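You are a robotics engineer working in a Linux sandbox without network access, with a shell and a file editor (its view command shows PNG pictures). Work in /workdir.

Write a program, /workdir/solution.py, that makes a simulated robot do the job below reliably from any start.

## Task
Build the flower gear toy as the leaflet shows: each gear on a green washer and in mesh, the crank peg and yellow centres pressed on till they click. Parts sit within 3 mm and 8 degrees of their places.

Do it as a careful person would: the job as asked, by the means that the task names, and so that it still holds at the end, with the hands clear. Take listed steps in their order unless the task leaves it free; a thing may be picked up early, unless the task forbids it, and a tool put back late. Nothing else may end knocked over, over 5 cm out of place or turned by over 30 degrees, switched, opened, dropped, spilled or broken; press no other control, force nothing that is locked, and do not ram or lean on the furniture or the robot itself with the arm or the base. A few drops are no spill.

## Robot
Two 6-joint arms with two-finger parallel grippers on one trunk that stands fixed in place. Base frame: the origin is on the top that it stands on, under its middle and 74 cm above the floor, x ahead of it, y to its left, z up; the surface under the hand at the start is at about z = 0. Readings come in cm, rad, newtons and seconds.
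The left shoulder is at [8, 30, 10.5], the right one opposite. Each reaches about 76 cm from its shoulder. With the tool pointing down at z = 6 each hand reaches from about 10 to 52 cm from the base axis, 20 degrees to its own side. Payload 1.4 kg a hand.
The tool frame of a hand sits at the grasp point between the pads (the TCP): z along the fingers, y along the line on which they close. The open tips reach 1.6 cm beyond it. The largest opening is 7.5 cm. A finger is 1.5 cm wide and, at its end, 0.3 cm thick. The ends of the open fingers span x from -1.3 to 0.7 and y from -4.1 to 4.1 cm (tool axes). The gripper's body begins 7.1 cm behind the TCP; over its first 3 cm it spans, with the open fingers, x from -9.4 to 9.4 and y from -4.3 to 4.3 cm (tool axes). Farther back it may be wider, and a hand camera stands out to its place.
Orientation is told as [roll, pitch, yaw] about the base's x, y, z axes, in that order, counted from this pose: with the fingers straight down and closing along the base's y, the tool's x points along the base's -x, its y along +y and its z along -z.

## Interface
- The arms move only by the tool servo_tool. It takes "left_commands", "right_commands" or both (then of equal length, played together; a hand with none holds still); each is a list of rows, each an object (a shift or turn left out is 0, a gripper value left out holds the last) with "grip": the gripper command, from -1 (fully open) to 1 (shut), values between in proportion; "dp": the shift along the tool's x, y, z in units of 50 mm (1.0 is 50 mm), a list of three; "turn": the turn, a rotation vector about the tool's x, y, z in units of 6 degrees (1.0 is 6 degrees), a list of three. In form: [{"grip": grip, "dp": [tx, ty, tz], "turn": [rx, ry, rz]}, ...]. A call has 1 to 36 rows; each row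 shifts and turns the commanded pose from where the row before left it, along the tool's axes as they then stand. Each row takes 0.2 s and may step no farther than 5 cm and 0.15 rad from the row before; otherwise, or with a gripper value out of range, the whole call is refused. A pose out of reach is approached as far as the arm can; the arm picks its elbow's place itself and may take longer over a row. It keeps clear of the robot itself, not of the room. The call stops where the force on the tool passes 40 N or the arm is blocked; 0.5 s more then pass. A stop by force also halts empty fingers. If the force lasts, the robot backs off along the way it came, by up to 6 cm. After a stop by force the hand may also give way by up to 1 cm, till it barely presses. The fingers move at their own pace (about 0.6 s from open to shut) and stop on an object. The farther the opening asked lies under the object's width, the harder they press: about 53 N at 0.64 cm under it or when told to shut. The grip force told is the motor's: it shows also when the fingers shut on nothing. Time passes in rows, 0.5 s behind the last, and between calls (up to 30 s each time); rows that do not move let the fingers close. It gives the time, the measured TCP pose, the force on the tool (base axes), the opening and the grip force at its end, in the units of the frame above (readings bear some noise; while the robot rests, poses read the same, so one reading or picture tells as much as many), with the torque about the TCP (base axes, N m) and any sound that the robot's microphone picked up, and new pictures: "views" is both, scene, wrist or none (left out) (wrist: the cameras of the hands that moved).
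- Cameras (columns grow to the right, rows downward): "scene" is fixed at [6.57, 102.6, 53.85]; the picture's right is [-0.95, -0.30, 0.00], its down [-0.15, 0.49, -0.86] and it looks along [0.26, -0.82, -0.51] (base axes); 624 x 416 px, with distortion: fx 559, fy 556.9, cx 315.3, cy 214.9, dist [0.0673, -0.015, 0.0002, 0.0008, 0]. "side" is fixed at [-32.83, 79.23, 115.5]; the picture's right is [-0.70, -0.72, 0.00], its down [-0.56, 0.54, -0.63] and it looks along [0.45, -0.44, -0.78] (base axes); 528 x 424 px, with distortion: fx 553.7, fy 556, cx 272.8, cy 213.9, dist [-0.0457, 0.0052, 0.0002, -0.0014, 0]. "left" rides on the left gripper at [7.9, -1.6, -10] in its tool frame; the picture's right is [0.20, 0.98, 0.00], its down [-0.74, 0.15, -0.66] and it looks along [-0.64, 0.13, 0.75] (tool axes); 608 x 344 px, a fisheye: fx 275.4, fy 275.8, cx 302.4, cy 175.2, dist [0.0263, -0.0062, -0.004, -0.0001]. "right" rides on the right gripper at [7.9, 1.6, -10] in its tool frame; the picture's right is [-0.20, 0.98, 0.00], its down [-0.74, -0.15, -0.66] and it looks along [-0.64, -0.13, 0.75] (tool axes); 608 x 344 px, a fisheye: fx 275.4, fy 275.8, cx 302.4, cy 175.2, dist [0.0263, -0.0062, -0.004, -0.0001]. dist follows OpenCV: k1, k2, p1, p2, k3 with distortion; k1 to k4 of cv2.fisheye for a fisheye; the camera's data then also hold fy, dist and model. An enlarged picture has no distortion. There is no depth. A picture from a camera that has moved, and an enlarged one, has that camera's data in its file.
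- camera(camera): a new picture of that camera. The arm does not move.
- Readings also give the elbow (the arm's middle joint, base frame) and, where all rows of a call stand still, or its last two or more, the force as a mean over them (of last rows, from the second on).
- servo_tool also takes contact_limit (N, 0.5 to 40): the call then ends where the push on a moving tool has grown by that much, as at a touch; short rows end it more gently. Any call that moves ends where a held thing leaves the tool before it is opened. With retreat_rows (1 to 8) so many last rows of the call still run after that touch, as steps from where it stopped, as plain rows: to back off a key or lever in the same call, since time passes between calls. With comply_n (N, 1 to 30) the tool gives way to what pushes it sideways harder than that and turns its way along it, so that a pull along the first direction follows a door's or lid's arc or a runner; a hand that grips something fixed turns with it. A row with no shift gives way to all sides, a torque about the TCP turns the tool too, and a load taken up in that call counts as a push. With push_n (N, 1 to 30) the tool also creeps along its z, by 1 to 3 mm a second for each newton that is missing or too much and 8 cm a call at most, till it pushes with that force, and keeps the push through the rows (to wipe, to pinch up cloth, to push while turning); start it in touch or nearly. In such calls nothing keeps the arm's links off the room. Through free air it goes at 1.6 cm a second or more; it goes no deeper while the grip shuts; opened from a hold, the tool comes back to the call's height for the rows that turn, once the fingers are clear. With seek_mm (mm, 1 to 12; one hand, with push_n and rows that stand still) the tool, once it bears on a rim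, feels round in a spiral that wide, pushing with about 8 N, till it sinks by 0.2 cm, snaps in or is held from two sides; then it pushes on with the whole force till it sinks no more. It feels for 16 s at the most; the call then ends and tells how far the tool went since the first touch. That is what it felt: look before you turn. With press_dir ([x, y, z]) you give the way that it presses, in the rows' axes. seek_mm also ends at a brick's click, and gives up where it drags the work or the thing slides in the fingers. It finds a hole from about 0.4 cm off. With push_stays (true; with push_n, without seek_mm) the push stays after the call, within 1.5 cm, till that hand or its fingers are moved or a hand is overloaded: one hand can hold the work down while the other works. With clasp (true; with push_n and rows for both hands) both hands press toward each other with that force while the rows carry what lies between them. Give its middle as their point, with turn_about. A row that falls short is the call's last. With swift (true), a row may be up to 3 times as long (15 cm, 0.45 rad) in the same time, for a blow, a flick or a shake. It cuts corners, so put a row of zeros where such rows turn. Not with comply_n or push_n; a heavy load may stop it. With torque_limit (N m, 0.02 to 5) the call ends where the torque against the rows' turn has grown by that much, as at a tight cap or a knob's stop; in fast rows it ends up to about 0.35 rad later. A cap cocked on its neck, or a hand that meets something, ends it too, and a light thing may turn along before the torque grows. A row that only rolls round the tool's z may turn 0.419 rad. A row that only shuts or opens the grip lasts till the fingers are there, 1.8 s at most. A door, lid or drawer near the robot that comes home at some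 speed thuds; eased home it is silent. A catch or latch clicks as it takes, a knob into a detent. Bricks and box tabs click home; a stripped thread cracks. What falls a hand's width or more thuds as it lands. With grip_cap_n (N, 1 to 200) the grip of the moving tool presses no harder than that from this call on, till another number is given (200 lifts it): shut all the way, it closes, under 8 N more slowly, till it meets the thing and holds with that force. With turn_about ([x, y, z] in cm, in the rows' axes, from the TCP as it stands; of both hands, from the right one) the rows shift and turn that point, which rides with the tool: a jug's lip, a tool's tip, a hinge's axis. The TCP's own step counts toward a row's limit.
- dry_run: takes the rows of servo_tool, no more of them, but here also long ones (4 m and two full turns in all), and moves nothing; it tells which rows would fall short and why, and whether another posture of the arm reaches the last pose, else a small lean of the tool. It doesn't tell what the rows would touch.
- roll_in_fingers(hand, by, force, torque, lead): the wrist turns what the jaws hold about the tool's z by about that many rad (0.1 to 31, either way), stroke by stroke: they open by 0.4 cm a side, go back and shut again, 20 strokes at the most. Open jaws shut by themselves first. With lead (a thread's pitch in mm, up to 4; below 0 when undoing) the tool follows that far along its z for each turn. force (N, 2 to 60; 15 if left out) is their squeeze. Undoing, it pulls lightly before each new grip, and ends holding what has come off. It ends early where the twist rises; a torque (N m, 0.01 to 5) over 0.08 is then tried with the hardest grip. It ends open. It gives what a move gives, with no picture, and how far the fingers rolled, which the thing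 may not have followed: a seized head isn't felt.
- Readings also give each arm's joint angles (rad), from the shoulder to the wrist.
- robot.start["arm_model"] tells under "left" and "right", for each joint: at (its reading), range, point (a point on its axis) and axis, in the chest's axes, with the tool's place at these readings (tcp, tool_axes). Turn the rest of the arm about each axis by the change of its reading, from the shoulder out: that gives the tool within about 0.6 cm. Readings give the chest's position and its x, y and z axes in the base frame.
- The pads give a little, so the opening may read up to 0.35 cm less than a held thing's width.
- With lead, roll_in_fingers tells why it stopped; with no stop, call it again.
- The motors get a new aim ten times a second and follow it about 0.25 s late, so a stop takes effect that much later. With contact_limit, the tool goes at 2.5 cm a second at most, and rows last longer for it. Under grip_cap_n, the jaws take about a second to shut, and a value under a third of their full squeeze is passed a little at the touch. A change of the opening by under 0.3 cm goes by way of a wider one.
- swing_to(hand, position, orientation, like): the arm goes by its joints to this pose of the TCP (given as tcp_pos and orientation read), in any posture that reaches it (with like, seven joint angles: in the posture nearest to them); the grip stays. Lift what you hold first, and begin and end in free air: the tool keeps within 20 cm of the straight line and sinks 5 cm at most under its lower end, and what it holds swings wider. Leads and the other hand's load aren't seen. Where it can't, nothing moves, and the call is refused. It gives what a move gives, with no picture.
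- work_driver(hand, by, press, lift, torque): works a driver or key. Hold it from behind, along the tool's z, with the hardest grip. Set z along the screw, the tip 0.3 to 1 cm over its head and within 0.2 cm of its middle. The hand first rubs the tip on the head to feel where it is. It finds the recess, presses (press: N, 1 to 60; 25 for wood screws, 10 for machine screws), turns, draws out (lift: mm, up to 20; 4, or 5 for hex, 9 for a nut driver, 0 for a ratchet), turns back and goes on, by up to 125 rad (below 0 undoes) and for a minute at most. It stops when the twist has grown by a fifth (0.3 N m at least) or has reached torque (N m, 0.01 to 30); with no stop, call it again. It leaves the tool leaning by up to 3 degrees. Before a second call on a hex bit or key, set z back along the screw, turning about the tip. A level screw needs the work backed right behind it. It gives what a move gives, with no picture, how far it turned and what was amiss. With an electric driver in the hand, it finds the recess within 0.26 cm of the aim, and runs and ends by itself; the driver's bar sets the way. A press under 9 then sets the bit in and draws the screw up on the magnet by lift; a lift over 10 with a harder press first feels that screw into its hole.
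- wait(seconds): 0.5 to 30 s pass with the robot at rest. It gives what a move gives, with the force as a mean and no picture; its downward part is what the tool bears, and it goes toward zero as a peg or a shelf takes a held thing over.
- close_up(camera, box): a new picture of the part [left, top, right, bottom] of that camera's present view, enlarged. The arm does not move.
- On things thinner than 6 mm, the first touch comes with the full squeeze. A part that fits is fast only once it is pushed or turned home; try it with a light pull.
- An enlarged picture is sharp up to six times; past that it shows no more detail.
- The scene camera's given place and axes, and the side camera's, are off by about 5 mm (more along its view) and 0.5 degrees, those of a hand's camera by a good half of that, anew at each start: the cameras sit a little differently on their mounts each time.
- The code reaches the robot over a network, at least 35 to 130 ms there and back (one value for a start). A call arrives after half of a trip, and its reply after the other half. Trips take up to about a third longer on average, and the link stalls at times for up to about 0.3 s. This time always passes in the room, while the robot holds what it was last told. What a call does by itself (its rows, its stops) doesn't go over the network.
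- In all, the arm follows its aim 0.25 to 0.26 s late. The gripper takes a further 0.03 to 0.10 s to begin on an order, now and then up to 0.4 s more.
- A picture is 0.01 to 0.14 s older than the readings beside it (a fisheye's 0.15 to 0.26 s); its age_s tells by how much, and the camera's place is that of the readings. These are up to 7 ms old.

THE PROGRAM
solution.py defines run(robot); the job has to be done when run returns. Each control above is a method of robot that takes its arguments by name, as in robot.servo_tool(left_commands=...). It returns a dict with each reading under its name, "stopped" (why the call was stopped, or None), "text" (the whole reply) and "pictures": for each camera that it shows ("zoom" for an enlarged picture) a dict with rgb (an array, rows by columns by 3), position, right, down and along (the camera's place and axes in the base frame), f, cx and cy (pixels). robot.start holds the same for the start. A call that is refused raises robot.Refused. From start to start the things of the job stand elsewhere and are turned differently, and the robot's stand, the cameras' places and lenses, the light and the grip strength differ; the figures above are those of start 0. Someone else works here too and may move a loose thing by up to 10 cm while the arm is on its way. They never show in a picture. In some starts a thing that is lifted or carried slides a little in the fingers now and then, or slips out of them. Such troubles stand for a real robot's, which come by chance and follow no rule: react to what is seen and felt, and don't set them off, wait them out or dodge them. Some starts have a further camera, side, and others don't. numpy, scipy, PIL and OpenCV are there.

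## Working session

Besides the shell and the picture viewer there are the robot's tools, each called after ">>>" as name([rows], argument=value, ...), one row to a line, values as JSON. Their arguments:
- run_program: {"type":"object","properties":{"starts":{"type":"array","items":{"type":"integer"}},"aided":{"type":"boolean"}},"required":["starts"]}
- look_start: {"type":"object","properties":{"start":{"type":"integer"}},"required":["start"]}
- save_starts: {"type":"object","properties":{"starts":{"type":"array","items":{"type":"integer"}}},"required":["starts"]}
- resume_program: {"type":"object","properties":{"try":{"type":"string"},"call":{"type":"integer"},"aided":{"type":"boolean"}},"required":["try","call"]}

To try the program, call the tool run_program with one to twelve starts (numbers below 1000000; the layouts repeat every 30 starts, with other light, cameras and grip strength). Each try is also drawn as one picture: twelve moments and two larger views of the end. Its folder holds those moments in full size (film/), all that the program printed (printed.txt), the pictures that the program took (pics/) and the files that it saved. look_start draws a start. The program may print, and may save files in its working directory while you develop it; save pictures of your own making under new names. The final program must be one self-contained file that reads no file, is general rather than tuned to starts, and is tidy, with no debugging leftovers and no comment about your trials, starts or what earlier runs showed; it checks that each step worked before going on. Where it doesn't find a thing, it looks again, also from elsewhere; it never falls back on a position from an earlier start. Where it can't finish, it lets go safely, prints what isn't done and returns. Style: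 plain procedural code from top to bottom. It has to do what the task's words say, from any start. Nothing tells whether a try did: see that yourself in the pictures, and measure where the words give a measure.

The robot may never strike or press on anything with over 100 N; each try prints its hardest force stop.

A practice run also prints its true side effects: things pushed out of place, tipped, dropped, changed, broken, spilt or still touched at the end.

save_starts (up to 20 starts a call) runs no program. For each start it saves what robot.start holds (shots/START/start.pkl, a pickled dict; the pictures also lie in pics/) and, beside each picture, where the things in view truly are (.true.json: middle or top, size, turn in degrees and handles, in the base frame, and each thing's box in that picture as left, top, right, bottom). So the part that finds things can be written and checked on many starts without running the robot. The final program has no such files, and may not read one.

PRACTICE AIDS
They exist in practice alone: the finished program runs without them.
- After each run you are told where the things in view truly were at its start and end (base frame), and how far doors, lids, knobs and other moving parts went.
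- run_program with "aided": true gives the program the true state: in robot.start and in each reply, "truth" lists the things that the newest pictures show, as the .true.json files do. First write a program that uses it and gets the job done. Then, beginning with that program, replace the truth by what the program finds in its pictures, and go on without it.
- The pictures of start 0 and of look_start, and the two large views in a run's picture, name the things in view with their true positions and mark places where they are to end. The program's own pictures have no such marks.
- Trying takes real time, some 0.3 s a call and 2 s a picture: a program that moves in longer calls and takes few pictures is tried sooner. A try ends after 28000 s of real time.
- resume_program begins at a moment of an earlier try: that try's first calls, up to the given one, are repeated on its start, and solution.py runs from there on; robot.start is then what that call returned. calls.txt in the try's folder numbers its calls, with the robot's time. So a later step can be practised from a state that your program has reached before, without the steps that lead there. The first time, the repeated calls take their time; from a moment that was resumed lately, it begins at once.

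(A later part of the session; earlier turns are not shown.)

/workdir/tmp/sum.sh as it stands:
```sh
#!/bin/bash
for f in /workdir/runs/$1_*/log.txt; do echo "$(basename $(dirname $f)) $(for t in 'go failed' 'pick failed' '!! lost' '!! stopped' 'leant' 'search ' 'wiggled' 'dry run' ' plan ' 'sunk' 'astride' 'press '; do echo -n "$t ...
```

>>> run_program(starts=[48,50,51,52,53,55,56,57,58,59], aided=false)

```text
start 48: the program ran to its end; ended at 767 s after 430 calls; force stops 0; side effects: none; picture: runs/027_start48/film.png
truly, at the start (base frame, cm): gear board middle [33.4, 26.8, 2.9], turned -92.0 degrees; leaf washer middle [15.2, -2.4, 0.5], turned -158.0 degrees; petal gear middle [45.4, 54.9, 1.0], turned 153.0 degrees; leaf washer middle [23.9, 0.5, 0.5], turned 176.0 degrees; petal gear middle [22.2, 53.5, 1.0], turned -31.0 degrees; leaf washer middle [13.9, -11.2, 0.5], turned 74.0 degrees; petal gear middle [12.5, 52.4, 1.0], turned 18.0 degrees; leaf washer middle [49.6, -4.5, 0.5], turned -152.0 degrees; petal gear middle [13.4, 41.0, 1.0], turned -99.0 degrees; leaf washer middle [35.3, 2.5, 0.5], turned -134.0 degrees; petal gear middle [17.5, 29.0, 1.0], turned -105.0 degrees; flower centre middle [44.4, 11.5, 0.6], turned -30.0 degrees; flower centre middle [49.1, 5.0, 0.6], turned 164.0 degrees; flower centre middle [22.0, 15.8, 0.6], turned 40.0 degrees; flower centre middle [49.5, 22.6, 0.6], turned 62.0 degrees; flower centre middle [20.0, -4.4, 0.6], turned -163.0 degrees
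truly, at the end (base frame, cm): gear board middle [33.5, 26.9, 2.9], turned -92.0 degrees; leaf washer middle [32.9, 26.9, 2.8], turned -76.0 degrees; petal gear middle [33.3, 34.9, 4.1], turned -157.0 degrees; leaf washer middle [35.8, 30.4, 2.8], turned -126.0 degrees; petal gear middle [35.8, 30.5, 4.2], turned -73.0 degrees; leaf washer middle [32.7, 19.0, 2.8], turned 103.0 degrees; petal gear middle [32.8, 27.0, 4.2], turned -45.0 degrees; leaf washer middle [35.4, 23.1, 2.8], turned -65.0 degrees; petal gear middle [35.3, 23.2, 4.2], turned 139.0 degrees; leaf washer middle [33.4, 34.8, 2.7], turned -81.0 degrees; petal gear middle [32.6, 18.8, 4.2], turned -158.0 degrees; flower centre middle [32.9, 27.0, 5.8], turned -12.0 degrees; flower centre middle [35.4, 23.2, 5.8], turned -151.0 degrees; flower centre middle [35.8, 30.5, 5.8], turned 81.0 degrees; flower centre middle [33.3, 34.9, 5.8], turned 149.0 degrees; flower centre middle [32.7, 18.9, 5.8], turned -119.0 degrees
Done: the toy is built.

start 50: the program ran to its end; ended at 670 s after 385 calls; force stops 0; side effects: none; picture: runs/027_start50/film.png
truly, at the start (base frame, cm): gear board middle [27.8, -10.0, 2.9], turned -89.0 degrees; leaf washer middle [39.3, -46.5, 0.5], turned -150.0 degrees; petal gear middle [42.2, 21.6, 1.0], turned 47.0 degrees; leaf washer middle [12.8, -18.1, 0.5], turned -42.0 degrees; petal gear middle [4.3, 14.1, 1.0], turned -160.0 degrees; leaf washer middle [31.1, -50.4, 0.5], turned -59.0 degrees; petal gear middle [28.1, 23.4, 1.0], turned 83.0 degrees; leaf washer middle [14.1, -11.7, 0.5], turned -66.0 degrees; petal gear middle [29.4, 11.3, 1.0], turned 80.0 degrees; leaf washer middle [20.6, -37.8, 0.5], turned -62.0 degrees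; petal gear middle [14.4, 7.5, 1.0], turned 116.0 degrees; flower centre middle [39.4, -23.4, 0.6], turned -108.0 degrees; flower centre middle [38.7, -32.1, 0.6], turned 120.0 degrees; flower centre middle [33.9, -40.5, 0.6], turned -133.0 degrees; flower centre middle [31.6, -36.0, 0.6], turned -164.0 degrees; flower centre middle [42.4, -9.5, 0.6], turned 138.0 degrees
truly, at the end (base frame, cm): gear board middle [27.9, -10.0, 2.9], turned -89.0 degrees; leaf washer middle [29.9, -13.6, 2.8], turned -128.0 degrees; petal gear middle [27.3, -1.9, 4.1], turned -79.0 degrees; leaf washer middle [30.1, -6.2, 2.8], turned 12.0 degrees; petal gear middle [30.0, -6.2, 4.2], turned 43.0 degrees; petal gear middle [27.3, -9.9, 4.2], turned 44.0 degrees; leaf washer middle [27.4, -2.1, 2.7], turned -39.0 degrees; petal gear middle [30.0, -13.6, 4.2], turned 76.0 degrees; leaf washer middle [27.3, -9.8, 2.8], turned 62.0 degrees; petal gear middle [27.5, -18.0, 4.2], turned 69.0 degrees; flower centre middle [30.0, -6.3, 5.8], turned -123.0 degrees; flower centre middle [27.2, -9.9, 5.8], turned 168.0 degrees; flower centre middle [27.5, -18.0, 5.8], turned -71.0 degrees; flower centre middle [30.0, -13.6, 5.8], turned -122.0 degrees; flower centre middle [27.3, -2.0, 5.8], turned -168.0 degrees; crank peg middle [27.6, -3.9, 5.7], turned 140.0 degrees
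Done: the toy is built.

start 51: the program ran to its end; ended at 876 s after 511 calls; force stops 0; side effects: none; picture: runs/027_start51/film.png
truly, at the start (base frame, cm): gear board middle [32.5, 1.5, 2.9], turned -86.0 degrees; leaf washer middle [13.8, -0.6, 0.5], turned 96.0 degrees; petal gear middle [29.9, 43.5, 1.0], turned -165.0 degrees; leaf washer middle [32.8, -18.7, 0.5], turned 82.0 degrees; petal gear middle [14.4, 17.0, 1.0], turned 159.0 degrees; leaf washer middle [15.7, -27.9, 0.5], turned 62.0 degrees; petal gear middle [40.0, 25.7, 1.0], turned 20.0 degrees; leaf washer middle [21.6, 4.6, 0.5], turned -103.0 degrees; petal gear middle [23.4, 25.7, 1.0], turned 89.0 degrees; leaf washer middle [18.4, -8.6, 0.5], turned 81.0 degrees; petal gear middle [50.4, 35.9, 1.0], turned -176.0 degrees; flower centre middle [43.1, 10.2, 0.6], turned 119.0 degrees; flower centre middle [19.0, -3.5, 0.6], turned -49.0 degrees; flower centre middle [43.4, 3.2, 0.6], turned 10.0 degrees; flower centre middle [45.7, -7.7, 0.6], turned 123.0 degrees; flower centre middle [21.8, -16.0, 0.6], turned -29.0 degrees
truly, at the end (base frame, cm): gear board middle [32.1, 1.6, 2.9], turned -85.0 degrees; leaf washer middle [33.9, 5.6, 2.8], turned 121.0 degrees; petal gear middle [30.8, 9.5, 4.2], turned 153.0 degrees; leaf washer middle [34.4, -1.7, 2.8], turned 139.0 degrees; petal gear middle [33.9, 5.4, 4.2], turned 105.0 degrees; leaf washer middle [32.4, -6.3, 2.8], turned 64.0 degrees; petal gear middle [31.4, 1.6, 4.2], turned -30.0 degrees; leaf washer middle [30.9, 9.4, 2.8], turned -64.0 degrees; petal gear middle [34.5, -1.8, 4.2], turned -42.0 degrees; leaf washer middle [31.5, 1.8, 2.8], turned 92.0 degrees; petal gear middle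 [32.4, -6.4, 4.2], turned 91.0 degrees; flower centre middle [43.1, 10.2, 0.6], turned 119.0 degrees; flower centre middle [19.0, -3.5, 0.6], turned -49.0 degrees; flower centre middle [43.4, 3.2, 0.6], turned 10.0 degrees; flower centre middle [45.7, -7.7, 0.6], turned 123.0 degrees; flower centre middle [21.8, -16.0, 0.6], turned -29.0 degrees
!! cut off

start 52: the program ran to its end; ended at 725 s after 431 calls; force stops 0; side effects: none; picture: runs/027_start52/film.png
truly, at the start (base frame, cm): gear board middle [31.0, 8.6, 2.9], turned -86.0 degrees; leaf washer middle [46.5, 13.1, 0.5], turned -153.0 degrees; petal gear middle [28.2, 32.3, 1.0], turned 72.0 degrees; leaf washer middle [26.7, -16.3, 0.5], turned -23.0 degrees; petal gear middle [17.4, 25.3, 1.0], turned -118.0 degrees; leaf washer middle [44.9, -2.8, 0.5], turned 125.0 degrees; petal gear middle [24.3, 49.3, 1.0], turned 106.0 degrees; leaf washer middle [9.0, -2.9, 0.5], turned 16.0 degrees; petal gear middle [42.4, 30.8, 1.0], turned 27.0 degrees; leaf washer middle [45.9, -19.1, 0.5], turned -156.0 degrees; petal gear middle [9.1, 45.2, 1.0], turned -36.0 degrees; flower centre middle [36.3, -18.2, 0.6], turned 150.0 degrees; flower centre middle [28.5, -9.8, 0.6], turned -5.0 degrees; flower centre middle [11.4, -18.2, 0.6], turned 92.0 degrees; flower centre middle [20.4, -11.0, 0.6], turned -33.0 degrees; flower centre middle [19.5, -5.0, 0.6], turned 89.0 degrees
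truly, at the end (base frame, cm): gear board middle [31.0, 8.6, 2.9], turned -87.0 degrees; leaf washer middle [29.9, 16.5, 2.7], turned -118.0 degrees; petal gear middle [30.0, 16.6, 4.1], turned -30.0 degrees; leaf washer middle [33.4, 5.2, 2.8], turned 16.0 degrees; petal gear middle [33.0, 12.5, 4.2], turned -157.0 degrees; leaf washer middle [33.1, 12.5, 2.8], turned 21.0 degrees; petal gear middle [30.4, 8.7, 4.2], turned 27.0 degrees; leaf washer middle [30.5, 8.7, 2.8], turned 3.0 degrees; petal gear middle [33.3, 5.2, 4.2], turned -35.0 degrees; leaf washer middle [31.0, 0.6, 2.8], turned -141.0 degrees; petal gear middle [31.0, 0.6, 4.2], turned -126.0 degrees; flower centre middle [33.3, 5.1, 5.8], turned 177.0 degrees; flower centre middle [33.0, 12.4, 5.8], turned 76.0 degrees; flower centre middle [31.0, 0.6, 5.8], turned 138.0 degrees; flower centre middle [30.4, 8.7, 5.8], turned -34.0 degrees; flower centre middle [30.0, 16.6, 5.8], turned 128.0 degrees
Done: the toy is built.

start 53: the program ran to its end; ended at 895 s after 484 calls; force stops 0; side effects: none; picture: runs/027_start53/film.png
truly, at the start (base frame, cm): gear board middle [34.7, 22.1, 2.9], turned 0.0 degrees; leaf washer middle [11.4, -15.9, 0.5], turned 103.0 degrees; petal gear middle [21.2, 40.7, 1.0], turned 49.0 degrees; leaf washer middle [36.6, 4.6, 0.5], turned -6.0 degrees; petal gear middle [19.7, 53.3, 1.0], turned -122.0 degrees; leaf washer middle [25.2, -10.4, 0.5], turned 142.0 degrees; petal gear middle [34.7, 47.4, 1.0], turned 100.0 degrees; leaf washer middle [55.2, -17.4, 0.5], turned 165.0 degrees; petal gear middle [31.3, 36.0, 1.0], turned -146.0 degrees; leaf washer middle [34.1, -22.3, 0.5], turned 70.0 degrees; petal gear middle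 [18.6, 7.8, 1.0], turned 131.0 degrees; flower centre middle [18.6, -15.9, 0.6], turned -178.0 degrees; flower centre middle [39.7, 10.4, 0.6], turned 142.0 degrees; flower centre middle [26.1, 7.2, 0.6], turned 18.0 degrees; flower centre middle [44.0, -2.8, 0.6], turned 140.0 degrees; flower centre middle [49.2, -12.1, 0.6], turned -1.0 degrees
truly, at the end (base frame, cm): gear board middle [34.7, 22.1, 2.9], turned 0.0 degrees; leaf washer middle [26.7, 21.9, 2.7], turned 111.0 degrees; petal gear middle [26.7, 21.7, 4.1], turned -27.0 degrees; leaf washer middle [31.1, 24.4, 2.8], turned 42.0 degrees; petal gear middle [31.0, 24.4, 4.2], turned -173.0 degrees; leaf washer middle [38.3, 24.2, 2.8], turned -136.0 degrees; petal gear middle [34.6, 21.6, 4.2], turned 51.0 degrees; leaf washer middle [42.7, 21.5, 2.8], turned -103.0 degrees; petal gear middle [38.3, 24.2, 4.2], turned 173.0 degrees; leaf washer middle [34.5, 21.5, 2.8], turned 154.0 degrees; petal gear middle [42.7, 21.6, 4.2], turned 179.0 degrees; flower centre middle [34.6, 21.5, 5.8], turned -39.0 degrees; flower centre middle [31.0, 24.4, 5.8], turned 159.0 degrees; flower centre middle [38.3, 24.2, 5.8], turned 56.0 degrees; flower centre middle [26.7, 21.7, 5.8], turned 161.0 degrees; flower centre middle [42.7, 21.6, 5.8], turned 74.0 degrees
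Done: the toy is built.

start 55: the program ran to its end; ended at 699 s after 411 calls; force stops 0; side effects: none; picture: runs/027_start55/film.png
truly, at the start (base frame, cm): gear board middle [32.0, 16.0, 2.9], turned -90.0 degrees; leaf washer middle [17.2, 21.2, 0.5], turned -97.0 degrees; petal gear middle [46.3, 46.4, 1.0], turned -98.0 degrees; leaf washer middle [19.6, -0.1, 0.5], turned 13.0 degrees; petal gear middle [25.5, 34.6, 1.0], turned 84.0 degrees; leaf washer middle [34.8, -6.3, 0.5], turned 61.0 degrees; petal gear middle [45.7, 23.4, 1.0], turned -95.0 degrees; leaf washer middle [23.3, -11.6, 0.5], turned 115.0 degrees; petal gear middle [26.4, 46.6, 1.0], turned 150.0 degrees; leaf washer middle [43.0, -9.7, 0.5], turned -76.0 degrees; petal gear middle [16.3, 45.5, 1.0], turned 122.0 degrees; flower centre middle [38.5, -0.7, 0.6], turned -20.0 degrees; flower centre middle [11.6, 18.6, 0.6], turned 69.0 degrees; flower centre middle [14.6, -4.0, 0.6], turned -59.0 degrees; flower centre middle [17.6, -25.0, 0.6], turned -123.0 degrees; flower centre middle [43.7, 6.2, 0.6], turned -2.0 degrees
truly, at the end (base frame, cm): gear board middle [32.0, 16.0, 2.9], turned -90.0 degrees; leaf washer middle [31.5, 23.9, 2.7], turned -139.0 degrees; petal gear middle [31.5, 24.0, 4.1], turned -161.0 degrees; leaf washer middle [34.3, 19.8, 2.8], turned 71.0 degrees; petal gear middle [34.2, 19.7, 4.2], turned 72.0 degrees; leaf washer middle [31.3, 16.1, 2.8], turned 174.0 degrees; petal gear middle [31.4, 16.1, 4.2], turned -52.0 degrees; leaf washer middle [31.7, 8.1, 2.8], turned 65.0 degrees; petal gear middle [34.1, 12.4, 4.2], turned 102.0 degrees; leaf washer middle [34.2, 12.4, 2.8], turned -12.0 degrees; petal gear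 middle [31.6, 8.0, 4.2], turned 17.0 degrees; flower centre middle [31.4, 16.1, 5.8], turned -7.0 degrees; flower centre middle [31.5, 24.0, 5.8], turned 110.0 degrees; flower centre middle [34.1, 12.4, 5.8], turned -10.0 degrees; flower centre middle [31.6, 8.0, 5.8], turned -131.0 degrees; flower centre middle [34.2, 19.7, 5.8], turned 7.0 degrees
Done: the toy is built.

start 56: the program ran to its end; ended at 1036 s after 589 calls; force stops 0; side effects: none; picture: runs/027_start56/film.png
truly, at the start (base frame, cm): gear board middle [30.1, -15.5, 2.9], turned -92.0 degrees; leaf washer middle [41.8, -15.4, 0.5], turned -112.0 degrees; petal gear middle [17.6, -6.7, 1.0], turned 173.0 degrees; leaf washer middle [12.5, -16.5, 0.5], turned -113.0 degrees; petal gear middle [37.8, 10.1, 1.0], turned 131.0 degrees; leaf washer middle [34.3, -46.3, 0.5], turned 92.0 degrees; petal gear middle [31.3, 23.2, 1.0], turned 129.0 degrees; leaf washer middle [13.2, -38.2, 0.5], turned -117.0 degrees; petal gear middle [55.1, 15.2, 1.0], turned -118.0 degrees; leaf washer middle [42.8, -38.0, 0.5], turned 92.0 degrees; petal gear middle [13.0, 8.5, 1.0], turned -32.0 degrees; flower centre middle [42.0, -30.6, 0.6], turned -24.0 degrees; flower centre middle [24.2, -47.7, 0.6], turned 3.0 degrees; flower centre middle [16.6, -22.9, 0.6], turned -166.0 degrees; flower centre middle [48.9, -37.7, 0.6], turned 162.0 degrees; flower centre middle [20.0, -13.7, 0.6], turned -100.0 degrees
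truly, at the end (base frame, cm): gear board middle [30.1, -15.5, 2.9], turned -92.0 degrees; leaf washer middle [30.0, -7.5, 2.7], turned -83.0 degrees; petal gear middle [30.0, -7.4, 4.1], turned -157.0 degrees; leaf washer middle [32.5, -11.9, 2.8], turned -92.0 degrees; petal gear middle [32.4, -11.8, 4.2], turned 102.0 degrees; leaf washer middle [32.0, -19.1, 2.8], turned 119.0 degrees; petal gear middle [29.5, -15.4, 4.2], turned 59.0 degrees; leaf washer middle [29.4, -23.5, 2.8], turned -70.0 degrees; petal gear middle [32.0, -19.1, 4.2], turned 136.0 degrees; leaf washer middle [29.5, -15.2, 2.8], turned 122.0 degrees; petal gear middle [29.3, -23.4, 4.2], turned -98.0 degrees; flower centre middle [29.5, -15.3, 5.8], turned 9.0 degrees; flower centre middle [29.4, -23.4, 5.8], turned 62.0 degrees; flower centre middle [32.5, -11.8, 5.8], turned -124.0 degrees; flower centre middle [32.1, -19.1, 5.8], turned -142.0 degrees; flower centre middle [29.9, -7.4, 5.8], turned -167.0 degrees
Done: the toy is built.

start 57: the program ran to its end; ended at 789 s after 439 calls; force stops 0; side effects: none; picture: runs/027_start57/film.png
truly, at the start (base frame, cm): gear board middle [32.0, 26.0, 2.9], turned -90.0 degrees; leaf washer middle [38.6, -15.9, 0.5], turned -63.0 degrees; petal gear middle [42.9, 62.8, 1.0], turned -168.0 degrees; leaf washer middle [43.1, 21.5, 0.5], turned -76.0 degrees; petal gear middle [19.4, 30.5, 1.0], turned 62.0 degrees; leaf washer middle [44.4, 9.1, 0.5], turned 85.0 degrees; petal gear middle [16.1, 59.0, 1.0], turned -76.0 degrees; leaf washer middle [32.1, 3.7, 0.5], turned -171.0 degrees; petal gear middle [14.0, 38.4, 1.0], turned 72.0 degrees; leaf washer middle [21.1, 17.9, 0.5], turned -165.0 degrees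; petal gear middle [38.7, 49.4, 1.0], turned -105.0 degrees; flower centre middle [25.3, -0.7, 0.6], turned -37.0 degrees; flower centre middle [30.1, -10.4, 0.6], turned 44.0 degrees; flower centre middle [46.4, 29.4, 0.6], turned -168.0 degrees; flower centre middle [31.9, -1.3, 0.6], turned -34.0 degrees; flower centre middle [34.5, 8.7, 0.6], turned 171.0 degrees
truly, at the end (base frame, cm): gear board middle [32.0, 26.0, 2.9], turned -90.0 degrees; leaf washer middle [31.7, 17.9, 2.8], turned -8.0 degrees; petal gear middle [31.6, 34.0, 4.1], turned 176.0 degrees; leaf washer middle [31.7, 34.0, 2.7], turned -45.0 degrees; petal gear middle [34.3, 29.7, 4.2], turned 21.0 degrees; leaf washer middle [31.3, 26.1, 2.8], turned 174.0 degrees; petal gear middle [31.4, 26.1, 4.2], turned -156.0 degrees; leaf washer middle [34.0, 22.3, 2.8], turned -141.0 degrees; petal gear middle [34.1, 22.4, 4.2], turned -39.0 degrees; leaf washer middle [34.2, 29.7, 2.8], turned -163.0 degrees; petal gear middle [31.6, 18.0, 4.2], turned -160.0 degrees; flower centre middle [31.4, 26.1, 5.8], turned 14.0 degrees; flower centre middle [31.6, 18.0, 5.8], turned 134.0 degrees; flower centre middle [31.6, 34.0, 5.8], turned -165.0 degrees; flower centre middle [34.1, 22.4, 5.8], turned 7.0 degrees; flower centre middle [34.3, 29.7, 5.8], turned -158.0 degrees
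Done: the toy is built.

start 58: the program ran to its end; ended at 920 s after 512 calls; force stops 0; side effects: none; picture: runs/027_start58/film.png
truly, at the start (base frame, cm): gear board middle [32.0, 16.0, 2.9], turned -90.0 degrees; leaf washer middle [34.3, -7.5, 0.5], turned 69.0 degrees; petal gear middle [42.5, 38.1, 1.0], turned -101.0 degrees; leaf washer middle [15.7, -0.3, 0.5], turned -97.0 degrees; petal gear middle [28.0, 55.3, 1.0], turned 147.0 degrees; leaf washer middle [23.5, -11.5, 0.5], turned 153.0 degrees; petal gear middle [44.5, 16.0, 1.0], turned -7.0 degrees; leaf washer middle [19.2, 6.3, 0.5], turned -148.0 degrees; petal gear middle [31.7, 35.6, 1.0], turned 21.0 degrees; leaf washer middle [16.1, 15.6, 0.5], turned 40.0 degrees; petal gear middle [21.7, 35.1, 1.0], turned 62.0 degrees; flower centre middle [38.0, -26.8, 0.6], turned 70.0 degrees; flower centre middle [40.9, -14.3, 0.6], turned 177.0 degrees; flower centre middle [27.3, -18.2, 0.6], turned -119.0 degrees; flower centre middle [31.9, -2.3, 0.6], turned 32.0 degrees; flower centre middle [35.2, -22.5, 0.6], turned -128.0 degrees
truly, at the end (base frame, cm): gear board middle [32.0, 16.0, 2.9], turned -90.0 degrees; leaf washer middle [34.2, 12.4, 2.8], turned 22.0 degrees; petal gear middle [31.6, 24.0, 4.1], turned -168.0 degrees; leaf washer middle [31.5, 16.1, 2.8], turned -6.0 degrees; petal gear middle [34.2, 19.7, 4.2], turned 88.0 degrees; leaf washer middle [31.4, 8.1, 2.8], turned 137.0 degrees; petal gear middle [31.4, 16.1, 4.2], turned -32.0 degrees; leaf washer middle [34.2, 19.6, 2.8], turned -110.0 degrees; petal gear middle [34.1, 12.4, 4.2], turned -15.0 degrees; leaf washer middle [31.7, 24.1, 2.7], turned 40.0 degrees; petal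 gear middle [31.5, 8.0, 4.2], turned -26.0 degrees; flower centre middle [31.6, 8.0, 5.8], turned 124.0 degrees; flower centre middle [34.2, 19.7, 5.8], turned -117.0 degrees; flower centre middle [31.4, 16.1, 5.8], turned -67.0 degrees; flower centre middle [31.6, 24.0, 5.8], turned 90.0 degrees; flower centre middle [34.1, 12.4, 5.8], turned -63.0 degrees
Done: the toy is built.

start 59: the program ran to its end; ended at 657 s after 394 calls; force stops 0; side effects: none; picture: runs/027_start59/film.png
truly, at the start (base frame, cm): gear board middle [25.8, -6.0, 2.9], turned 178.0 degrees; leaf washer middle [27.9, -38.0, 0.5], turned 126.0 degrees; petal gear middle [18.7, 25.2, 1.0], turned 28.0 degrees; leaf washer middle [45.6, -28.7, 0.5], turned 36.0 degrees; petal gear middle [49.8, 17.3, 1.0], turned 12.0 degrees; leaf washer middle [41.4, -38.1, 0.5], turned 96.0 degrees; petal gear middle [55.1, 9.6, 1.0], turned 103.0 degrees; leaf washer middle [35.9, -44.0, 0.5], turned 132.0 degrees; petal gear middle [34.0, 13.2, 1.0], turned 89.0 degrees; leaf washer middle [22.3, -31.3, 0.5], turned -20.0 degrees; petal gear middle [11.7, 10.6, 1.0], turned 93.0 degrees; flower centre middle [20.5, -43.5, 0.6], turned 118.0 degrees; flower centre middle [29.2, -21.7, 0.6], turned 52.0 degrees; flower centre middle [43.1, -21.1, 0.6], turned 1.0 degrees; flower centre middle [30.6, -16.9, 0.6], turned -78.0 degrees; flower centre middle [44.4, -13.0, 0.6], turned -44.0 degrees
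truly, at the end (base frame, cm): gear board middle [25.8, -6.0, 2.9], turned 178.0 degrees; leaf washer middle [33.7, -5.8, 2.7], turned -157.0 degrees; petal gear middle [33.8, -5.8, 4.1], turned -141.0 degrees; leaf washer middle [17.8, -5.1, 2.8], turned 47.0 degrees; petal gear middle [29.4, -8.3, 4.2], turned -9.0 degrees; leaf washer middle [21.9, -7.9, 2.8], turned 162.0 degrees; petal gear middle [25.9, -5.4, 4.2], turned 61.0 degrees; leaf washer middle [29.3, -8.4, 2.8], turned 176.0 degrees; petal gear middle [22.1, -8.0, 4.2], turned 70.0 degrees; leaf washer middle [25.9, -5.3, 2.8], turned 69.0 degrees; petal gear middle [17.8, -5.3, 4.2], turned 96.0 degrees; flower centre middle [29.4, -8.3, 5.8], turned -179.0 degrees; flower centre middle [22.1, -7.9, 5.8], turned 83.0 degrees; flower centre middle [33.8, -5.8, 5.8], turned 24.0 degrees; flower centre middle [25.9, -5.4, 5.8], turned -46.0 degrees; flower centre middle [17.8, -5.2, 5.8], turned -3.0 degrees
Done: the toy is built.
```

```bash
cd /workdir; tmp/sum.sh 027; awk '/== placed blue/{f=1} f' runs/027_start51/log.txt | cut -c1-170 | grep -v "sight board\|   route\|   board " | head -150
```

```text
027_start48 go failed:2 pick failed:0 !! lost:0 !! stopped:0 leant:0 search :0 wiggled:6 dry run:0  plan :36 sunk:21 astride:19 press :1  Done: the toy is built.
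027_start50 go failed:0 pick failed:1 !! lost:0 !! stopped:0 leant:0 search :0 wiggled:2 dry run:0  plan :34 sunk:17 astride:19 press :1  Done: the toy is built.
027_start51 go failed:0 pick failed:0 !! lost:0 !! stopped:0 leant:0 search :0 wiggled:3 dry run:0  plan :31 sunk:26 astride:15 press :48  !! cut off
027_start52 go failed:0 pick failed:0 !! lost:0 !! stopped:0 leant:0 search :2 wiggled:1 dry run:0  plan :34 sunk:21 astride:18 press :1  Done: the toy is built.
027_start53 go failed:0 pick failed:0 !! lost:0 !! stopped:0 leant:0 search :0 wiggled:2 dry run:0  plan :40 sunk:20 astride:25 press :1  Done: the toy is built.
027_start55 go failed:0 pick failed:0 !! lost:0 !! stopped:0 leant:0 search :0 wiggled:1 dry run:0  plan :36 sunk:16 astride:20 press :1  Done: the toy is built.
027_start56 go failed:9 pick failed:0 !! lost:0 !! stopped:0 leant:0 search :36 wiggled:4 dry run:57  plan :42 sunk:16 astride:20 press :1  Done: the toy is built.
027_start57 go failed:1 pick failed:0 !! lost:0 !! stopped:0 leant:0 search :0 wiggled:4 dry run:0  plan :34 sunk:19 astride:19 press :4  Done: the toy is built.
027_start58 go failed:0 pick failed:0 !! lost:0 !! stopped:0 leant:0 search :2 wiggled:2 dry run:0  plan :44 sunk:20 astride:23 press :2  Done: the toy is built.
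027_start59 go failed:0 pick failed:0 !! lost:0 !! stopped:0 leant:0 search :1 wiggled:0 dry run:0  plan :32 sunk:21 astride:16 press :4  Done: the toy is built.
== placed blue 546s -0.01 turn -0.1 true None
      . 551s c290 r lag [ 0  2  4  5 -2 -4] w 2.93 F [1. 0. 1.]  
      . 554s c292 l lag [  4   2   5 -12   5  -8] w 7.49 F [-0.  0. -0.]  
   located red mounted 0.77 [-0.06 -0.06  0.  ]
  #84 sight red len 18.2 share 0.53 noise 0.42 d [-0.33 -0.51 -0.43] [ 0.18 -0.18  0.03]
   mounted red [-0.01 -0.03  0.01] [ 0.13 -0.13  0.03]
  #85 stud [5.18 0.77 0.83 0.65 0.8  1.11 1.48 2.73 1.33 1.02 0.73 0.98] yaw - true None
   plan teal [47.83 -1.23] left 2.2 lean 20 yaw 0 None
      . 559s c295 l lag [ 1 10 11 -7  2 -5] w 3.18 F [ 1. -0.  1.]  
   plan teal [46.98 -1.17] left 2.2 lean 20 yaw 0 None
      . 561s c297 l lag [ -4   6  22 -16   6 -12] w 3.18 F [-1.  1.  0.]  
   located teal loose 0.8 [ 0.66 -0.12  0.  ]
  #86 sight teal len 11.7 share 0.92 noise 0.22 d [ 8.02 -1.92 -1.12] [-0.65 -0.89  0.41]
      . 564s c298 l lag [ 8 13  5 10  6  0] w 3.18 F [-2.  1. -1.]  
   located teal loose 0.82 [ 0.18 -0.12  0.  ]
  #87 sight teal len 11.3 share 0.90 noise 0.39 d [ 2.64 -2.02 -0.83] [-0.25 -0.05  0.26]
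      . 565s c299 l lag [ 12   9  10 -30   4   1] w 3.18 F [-5.  4. -1.]  
      . 567s c300 l lag [  9  14  33 -28   5   1] w 3.18 F [ 2. -2.  5.]  
   touch 0.07 0.5 0.1
   astride [0.09 0.12 0.04]
      . 569s c301 l lag [ 10 -17   4  -5   5   1] w 3.18 F [ 2. -2.  1.]  
      . 573s c302 l lag [  5  -8  20 -14   0   0] w 1.22 F [ 1. -1. -0.]  
      . 575s c303 l lag [  1 -20  33 -28  -1  -3] w 1.15 F [ 1. -1.  0.]  
   located teal held 0.46 [ 0.72 -0.42  0.  ]
  #88 sight teal len 3.9 share 0.24 noise 0.98 d [ 4.54 -2.34  3.26] [-0.05  0.27 -0.68]
   held teal [ 0.3   0.08 -0.29] [-0.05  0.22 36.83]
   mount teal 0.0 0
      . 579s c306 l lag [  5   1 -24  16 -10  -1] w 1.15 F [-2.  2. -2.]  
      . 581s c307 l lag [  8   4  10 -11   5  -3] w 1.15 F [-1. -0.  1.]  
   located teal held 0.46 [ 0.12 -0.12  0.  ]
  #90 sight teal len 3.7 share 0.23 noise 0.96 d [-0.52  0.4   1.17] [ 0.12 -0.02 -0.86]
   held teal [ 0.34  0.1  -0.26] [ 0.01  0.29 36.7 ]
   located red mounted 0.67 [ 0.    0.12 -0.16]
  #91 sight red len 20.1 share 0.61 noise 0.48 d [0.56 1.54 0.31] [-0.52  0.02 -7.7 ]
   mounted red [ 0.    0.1  -0.01] [-0.45 -0.   -7.78]
   over True [ 0.21  0.06 -0.19]
      . 584s c310 l lag [ 15  11   8 -10   4  -3] w 1.15 F [0. 0. 1.]  
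   aligned [-0.16 -0.07 -0.07]
      . 585s c311 l lag [ 15   9   8 -10   2  -8] w 1.15 F [-0.  0.  0.]  
   aligned [-0.03 -0.   -0.13]
      . 587s c312 l lag [ 13   9   9 -13   2 -10] w 1.15 F [ 0. -0.  1.]  
   sunk [-0.05  0.07 -0.38] pin 0.8
      . 588s c313 l lag [ 12  11  26 -29   3 -12] w 1.15 F [ 0. -0.  5.]  
   press 1.0 [ 0.07  0.   -0.62]
      . 590s c314 l lag [ 12  20  42 -47   4 -12] w 1.15 F [-1.  0. 11.]  
   press 1.7 [ 0.12 -0.07 -0.68]
      . 591s c315 l lag [ 12  36  55 -65   3 -13] w 1.15 F [-2.  2. 16.]  
   press 2.5 [ 0.2  -0.09 -0.7 ]
      . 593s c316 l lag [  4 -13  -7   8   1  -3] w 1.15 F [ 0. -1. -2.]  
      . 595s c317 l lag [ 11  12   8 -10   3  -7] w 1.15 F [ 0. -1.  2.]  
   located teal held 0.45 [ 0.   -0.06  0.  ]
  #93 sight teal len 4.2 share 0.25 noise 0.44 d [-1.45  0.74  1.4 ] [ 0.62 -0.13 -0.71]
   held teal [ 0.33  0.1  -0.25] [ 0.23  0.44 36.8 ]
   located red mounted 0.67 [-0.06 -0.06 -0.05]
  #94 sight red len 19.6 share 0.60 noise 0.40 d [-0.42 -0.15 -0.07] [-0.04 -0.23 -3.44]
   mounted red [-0.02 -0.01  0.01] [-0.04 -0.18 -3.44]
   over True [0.23 0.04 0.  ]
      . 598s c320 l lag [ 13   5  14 -11   3  -3] w 1.15 F [-2.  1. -0.]  
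   aligned [ 0.05 -0.05 -0.04]
      . 599s c321 l lag [ 10   5  19 -14   2  -5] w 1.15 F [-1. -0.  1.]  
   aligned [0.11 0.03 0.1 ]
      . 601s c322 l lag [  8   8  17 -18   4   1] w 1.15 F [ 1. -2.  1.]  
   aligned [-0.08  0.14  0.11]
      . 603s c323 l lag [ 12  10  15 -15   4  -3] w 1.15 F [ 0. -0.  1.]  
   aligned [-0.11 -0.09  0.07]
      . 604s c324 l lag [ 11   7  14 -16   3  -5] w 1.15 F [ 0. -1.  1.]  
   sunk [-0.14 -0.02 -0.37] pin 0.8
      . 606s c325 l lag [ 11  11  27 -32   3  -7] w 1.15 F [ 0. -0.  5.]  
   press 1.0 [-0.12 -0.04 -0.62]
      . 607s c326 l lag [ 12  25  38 -46   2  -8] w 1.15 F [-0.  1. 11.]  
   press 1.7 [-0.07 -0.08 -0.69]
      . 609s c327 l lag [ 10  42  51 -62   3  -7] w 1.15 F [-2.  2. 15.]  
   press 2.5 [ 0.03 -0.14 -0.67]
      . 610s c328 l lag [ 5 -8 -9  9  0 -5] w 1.15 F [ 0. -0. -1.]  
      . 612s c329 l lag [ 12   3  21 -17   1  -5] w 1.15 F [-0. -0.  1.]  
   located teal held 0.45 [ 0.   -0.06  0.  ]
  #96 sight teal len 4.4 share 0.26 noise 0.86 d [-1.34  0.79  1.25] [ 0.2   0.05 -1.12]
   held teal [ 0.32  0.1  -0.23] [ 0.35  0.51 36.67]
   located red mounted 0.67 [-0.06 -0.06 -0.05]
  #97 sight red len 20.5 share 0.61 noise 0.37 d [-0.51 -0.38 -0.19] [ 0.06 -0.21 -1.71]
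   mounted red [-0.02 -0.02  0.01] [ 0.04 -0.15 -1.7 ]
   over True [ 0.1  -0.06  0.01]
      . 615s c332 l lag [ 14   9  11 -10  -1  -3] w 1.15 F [-1. -2.  1.]  
   aligned [-0.05  0.   -0.07]
      . 617s c333 l lag [ 11   9  10 -11   1  -2] w 1.15 F [-0. -1.  2.]  
   sunk [ 0.08  0.03 -0.4 ] pin 0.8
      . 618s c334 l lag [ 12  10  27 -27  -2  -6] w 1.15 F [ 0. -0.  7.]  
   press 1.0 [ 0.19 -0.02 -0.64]
      . 620s c335 l lag [ 10  25  37 -40   1  -4] w 1.15 F [-1.  0. 12.]  
   press 1.7 [ 0.24 -0.08 -0.68]
      . 621s c336 l lag [  9  42  49 -57   1  -4] w 1.15 F [-2.  2. 16.]  
   press 2.5 [ 0.31 -0.12 -0.68]
      . 623s c337 l lag [  3 -10 -10  10   0  -2] w 1.15 F [ 0. -0. -2.]  
      . 625s c338 l lag [ 11  12   9 -15  -2  -8] w 1.15 F [-0. -0.  1.]  
   located teal held 0.44 [ 0.   -0.06  0.  ]
  #99 sight teal len 5.0 share 0.30 noise 0.77 d [-1.69  0.89  1.5 ] [-0.64  0.53 -0.63]
   held teal [ 0.31  0.09 -0.22] [ 0.21  0.5  36.61]
   located red mounted 0.65 [-0.06 -0.06 -0.05]
  #100 sight red len 16.8 share 0.51 noise 0.38 d [-0.33 -0.48 -0.06] [ 0.04 -0.29 -2.07]
   mounted red [-0.01 -0.03  0.01] [ 0.03 -0.22 -2.07]
   over True [-0.13  0.21 -0.07]
      . 628s c341 l lag [17 12  8 -9 -1 -7] w 1.15 F [-1. -0.  2.]  
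   aligned [-0.11 -0.11 -0.04]
      . 629s c342 l lag [ 11   7  13 -11  -1  -8] w 1.15 F [-1. -0.  1.]  
   aligned [ 0.18  0.11 -0.03]
      . 631s c343 l lag [10  7  6 -5  2 -3] w 1.15 F [0. 0. 1.]  
   aligned [-0.01  0.03 -0.2 ]
      . 633s c344 l lag [  9   7  13 -11   3  -1] w 1.15 F [-0. -0.  1.]  
   sunk [-0.07  0.08 -0.28] pin 0.8
      . 634s c345 l lag [  9  11  24 -26   3  -4] w 1.15 F [-0.  0.  5.]  
   press 1.0 [-0.1   0.13 -0.6 ]
      . 636s c346 l lag [  8  26  34 -39   4  -3] w 1.15 F [-0. -0. 11.]  
   press 1.7 [-0.04  0.08 -0.66]
      . 637s c347 l lag [  7  39  50 -59   3  -3] w 1.15 F [-2.  2. 15.]  
   press 2.5 [ 0.06  0.03 -0.68]
      . 639s c348 l lag [  3  -9 -14  14  -1  -4] w 1.15 F [-0.  2. -2.]  
      . 641s c349 l lag [13  7  5 -9 -1 -5] w 1.15 F [ 1. -1.  1.]  
   located teal held 0.46 [ 0.   -0.06  0.  ]
  #102 sight teal len 5.5 share 0.33 noise 0.27 d [-2.86  1.72  2.81] [0.06 0.33 7.65]
   held teal [ 0.27  0.14 -0.19] [ 0.21  0.5  37.92]
   located red mounted 0.66 [ 0.   -0.06 -0.05]
  #103 sight red len 17.8 share 0.55 noise 0.40 d [-0.39 -0.6  -0.21] [ 0.09 -0.21 -2.6 ]
   mounted red [-0.01 -0.03  0.01] [ 0.07 -0.15 -2.6 ]
   over True [-0.17  0.11 -0.16]
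      . 644s c352 l lag [  8   8  12 -12  -1  -1] w 1.15 F [-0. -1.  1.]  
   aligned [0.13 0.12 0.08]
      . 645s c353 l lag [ 14   4  16 -15  -2  -6] w 1.15 F [ 0. -0.  0.]  
   aligned [-0.09 -0.14  0.04]
      . 647s c354 l lag [ 11   3  11 -11   0  -4] w 1.15 F [ 1. -2.  1.]  
   aligned [-0.02  0.04 -0.13]
      . 649s c355 l lag [ 10   7  14 -14  -1  -5] w 1.15 F [-0. -0.  1.]  
   sunk [ 0.12  0.14 -0.21] pin 0.8
      . 650s c356 l lag [ 10   9  26 -27  -1  -5] w 1.15 F [1. 0. 5.]  
   press 1.0 [ 0.14  0.13 -0.57]
      . 652s c357 l lag [  9  18  41 -45   1  -5] w 1.15 F [-0.  0. 12.]  
   press 1.7 [ 0.21  0.08 -0.65]
      . 653s c358 l lag [  8  42  45 -54   1  -4] w 1.15 F [-2.  2. 16.]  
   press 2.5 [ 0.28  0.03 -0.65]
      . 655s c359 l lag [  2 -13  -9   7   0  -5] w 1.15 F [ 0. -0. -2.]  
      . 657s c360 l lag [ 7  6  9 -9  3 -2] w 1.15 F [-1.  0.  1.]  
   located teal held 0.45 [ 0.   -0.12  0.  ]
  #105 sight teal len 5.9 share 0.35 noise 0.20 d [-3.69  1.7   3.46] [-0.26 -0.32 -1.81]
   held teal [ 0.25  0.09 -0.15] [ 0.27  0.16 37.46]
   located red mounted 0.67 [-0.06 -0.06 -0.05]
  #106 sight red len 18.7 share 0.57 noise 0.36 d [-0.43 -0.7  -0.23] [ 0.07 -0.24 -2.58]
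   mounted red [-0.01 -0.04  0.01] [ 0.05 -0.18 -2.58]
   over True [-0.1   0.03 -0.05]
      . 660s c363 l lag [ 12  10  10 -13   3  -3] w 1.15 F [-0. -1.  1.]  
   aligned [-0.11 -0.03  0.08]
      . 661s c364 l lag [  6  12   9 -14   4   0] w 1.15 F [0. 0. 2.]  
```

View /workdir/runs/027_start51/film.png

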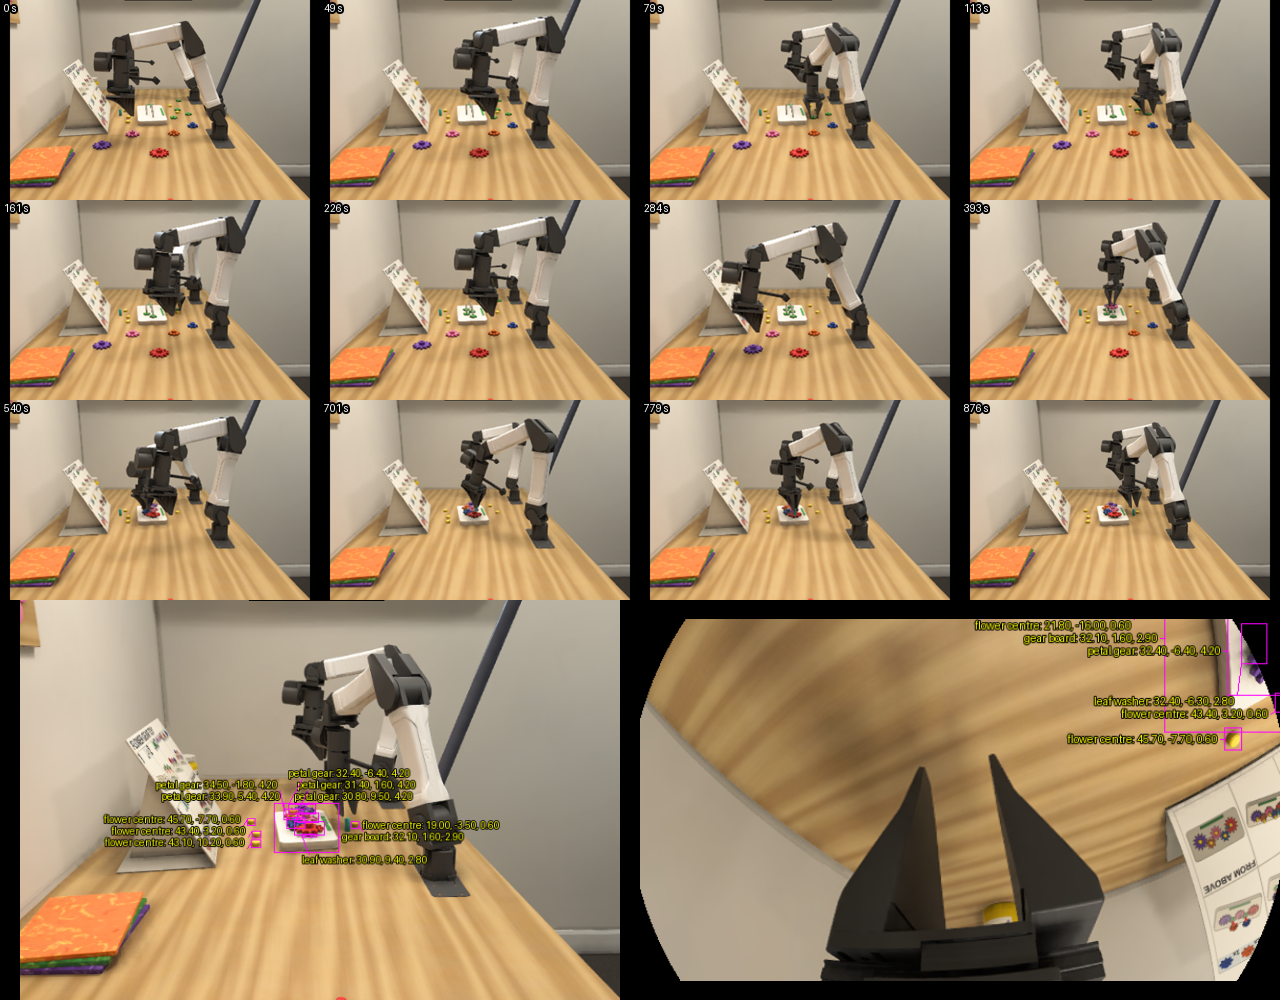

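```bash
cd /workdir/tmp; cat tr.py | head -40; python3 tr.py 027_start51 87 88 90 105; awk '/== placed blue/{f=1} f' ../runs/027_start51/log.txt | grep "teal\|sunk\|touch" | cut -c1-150 | tail -60
```

```text
import sys,pickle,glob,cv2,numpy as np
sys.path.insert(0,'/workdir')
ns={'trace':lambda *a:0};exec(''.join(open(f).read() for f in sorted(glob.glob('/workdir/src/[a-z]_*.py'))),ns);globals().update(ns)
def drawn(t,n):
    if t[0]=='tips':
        im=t[1]['rgb'][:,:,::-1].copy()
        for u in t[2]: cv2.circle(im,tuple(np.round(u).astype(int)),3,(0,255,255),1)
    else:
        _,kind,pic,pose=t[:4];im=pic['rgb'][:,:,::-1].copy();sh=shape_of(kind) if kind!='stud' else stud_shape()
        P,D,C=outline(sh,inverse(pose)[:3,3],4*np.linalg.norm(pose[:3,3])/pic['f'])
        ok,e,_=edges(balanced(pic,pic['gain']),pose,P,D,C,3)
        for u,o in zip(pixels(pic,moved(pose,P)),ok): cv2.circle(im,tuple(np.round(u).astype(int)),1 if im.shape[0]>400 else 0,(0,255,255) if o else (255,0,0),-1)
    cv2.putText(im,'#%d'%n,(5,20),0,.7,(0,0,255),2);return im
if __name__=='__main__':
    T=pickle.load(open(glob.glob('/workdir/runs/%s*/trace.pkl'%sys.argv[1])[0],'rb'))
    ims=[drawn(T[int(n)],int(n)) for n in sys.argv[2:]]
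    rows=[]
    for i in range(0,len(ims),3):
        r=ims[i:i+3];H=max(x.shape[0] for x in r);c=np.zeros((H,608*3,3),np.uint8)
        for k,x in enumerate(r): c[:x.shape[0],608*k:608*k+x.shape[1]]=x[:,:608]
        rows.append(c)
    im=np.vstack(rows)[:,:608*min(3,len(ims))];cv2.imwrite('/workdir/tmp/a.png',cv2.resize(im,None,fx=.75,fy=.75,interpolation=cv2.INTER_AREA) if len(ims)>3 else im)
   held teal [ 0.22  0.1  -0.14] [ 0.26  0.34 37.25]
   sunk [ 0.23 -0.13 -0.29] pin 0.8
   located teal held 0.48 [ 0.   -0.06  0.  ]
  #111 sight teal len 5.9 share 0.35 noise 0.39 d [-2.46  1.34  2.37] [0.04 0.4  2.56]
   held teal [ 0.2   0.1  -0.12] [ 0.28  0.2  37.58]
   sunk [-0.2   0.16 -0.36] pin 0.8
   located teal held 0.41 [ 0.   -0.12  0.  ]
  #113 sight teal len 2.0 share 0.12 noise 1.46 d [ 0.2  -0.64 -0.4 ] [ 0.37 -0.34 -0.48]
   held teal [ 0.21  0.06 -0.13] [ 0.46  0.15 37.33]
   touch -0.43 1.0 0.13
   plan teal [20.99  0.2 ] left 0.6 lean 0 yaw 29 None
   plan teal [20.82  0.61] left 0.1 lean 0 yaw 0 None
   located teal loose 0.78 [-0.12  0.06  0.  ]
  #115 sight teal len 8.6 share 0.95 noise 0.27 d [ 0.37 -1.24 -4.42] [-0.15  0.43  0.45]
   touch 0.1 0.5 0.05
   located teal held 0.5 [-0.   -0.12  0.  ]
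  #116 sight teal len 2.4 share 0.23 noise 0.20 d [ 0.96 -1.03 -0.5 ] [-0.98 -0.2  -0.4 ]
   held teal [-0.04  0.03 -0.07] [-0.06 -0.01 62.97]
   mount teal 0.1 -20
   located teal held 0.47 [-0.18 -0.    0.  ]
  #118 sight teal len 2.8 share 0.27 noise 0.20 d [ 0.02 -0.08  0.06] [-0.26 -0.11 -0.4 ]
   held teal [-0.03  0.03 -0.07] [-0.04 -0.12 62.78]
   located teal held 0.48 [-0.12 -0.06  0.  ]
  #121 sight teal len 2.7 share 0.27 noise 0.20 d [ 0.02  0.03 -0.04] [ 0.12 -0.34 -0.16]
   held teal [-0.03  0.03 -0.07] [ 0.06 -0.15 62.66]
   sunk [ 0.09  0.13 -0.08] pin 0.8
   located teal held 0.47 [-0.12 -0.06  0.  ]
  #124 sight teal len 2.6 share 0.26 noise 0.20 d [-0.13  0.09  0.26] [ 0.02 -0.08  0.51]
   held teal [-0.03  0.03 -0.07] [ 0.12 -0.17 62.91]
   sunk [ 0.12  0.07 -0.08] pin 0.8
   located teal held 0.48 [-0.12 -0.06  0.  ]
  #127 sight teal len 2.8 share 0.28 noise 0.20 d [ 0.09 -0.27 -0.38] [-1.25  0.06  0.53]
   held teal [-0.02  0.02 -0.07] [-0.07 -0.39 63.19]
   sunk [ 0.12  0.04 -0.06] pin 0.8
   located teal held 0.48 [-0.12 -0.06  0.  ]
  #130 sight teal len 2.7 share 0.27 noise 0.20 d [ 0.14 -0.18 -0.27] [-0.99  0.19 -0.43]
   held teal [-0.02  0.02 -0.07] [-0.23 -0.57 62.92]
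   sunk [-0.01  0.09 -0.08] pin 0.8
   located teal held 0.46 [-0.06 -0.06  0.  ]
  #133 sight teal len 2.5 share 0.25 noise 0.20 d [ 0.11 -0.08 -0.15] [-0.47 -0.44  0.36]
   held teal [-0.02  0.03 -0.07] [-0.15 -0.76 63.1 ]
   sunk [ 0.05  0.16 -0.07] pin 0.8
   located teal held 0.48 [-0.06 -0.06  0.  ]
  #136 sight teal len 2.9 share 0.29 noise 0.20 d [ 0.04 -0.14 -0.14] [-1.   -0.05 -0.41]
   held teal [-0.01  0.02 -0.07] [-0.23 -1.02 62.87]
   sunk [-0.14 -0.06 -0.07] pin 0.8
   located teal held 0.51 [-0.12 -0.06  0.  ]
  #139 sight teal len 2.7 share 0.27 noise 0.20 d [ 0.14 -0.17 -0.37] [-0.62 -0.16  0.02]
   held teal [-0.01  0.02 -0.07] [-0.26 -1.16 62.87]
   sunk [ 0.23 -0.07 -0.09] pin 0.8
   located teal held 0.48 [-0.06  0.    0.  ]
  #142 sight teal len 2.6 share 0.26 noise 0.20 d [ 0.11 -0.18 -0.34] [-0.32  0.52  0.14]
   held teal [-0.01  0.02 -0.08] [-0.45 -1.09 62.88]
   sunk [-0.06  0.29 -0.1 ] pin 0.8
   located teal held 0.5 [-0.12 -0.06  0.  ]
  #144 sight teal len 2.7 share 0.27 noise 0.20 d [ 0.18 -0.2  -0.3 ] [-0.31 -0.19  0.1 ]
   held teal [-0.01  0.02 -0.08] [-0.46 -1.08 62.95]
   touch 0.02 0.5 0.14
   plan teal [21.12  0.03] left 0.8 lean 0 yaw 55 None
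   plan teal [21.09  0.18] left 0.1 lean 0 yaw 0 None
```

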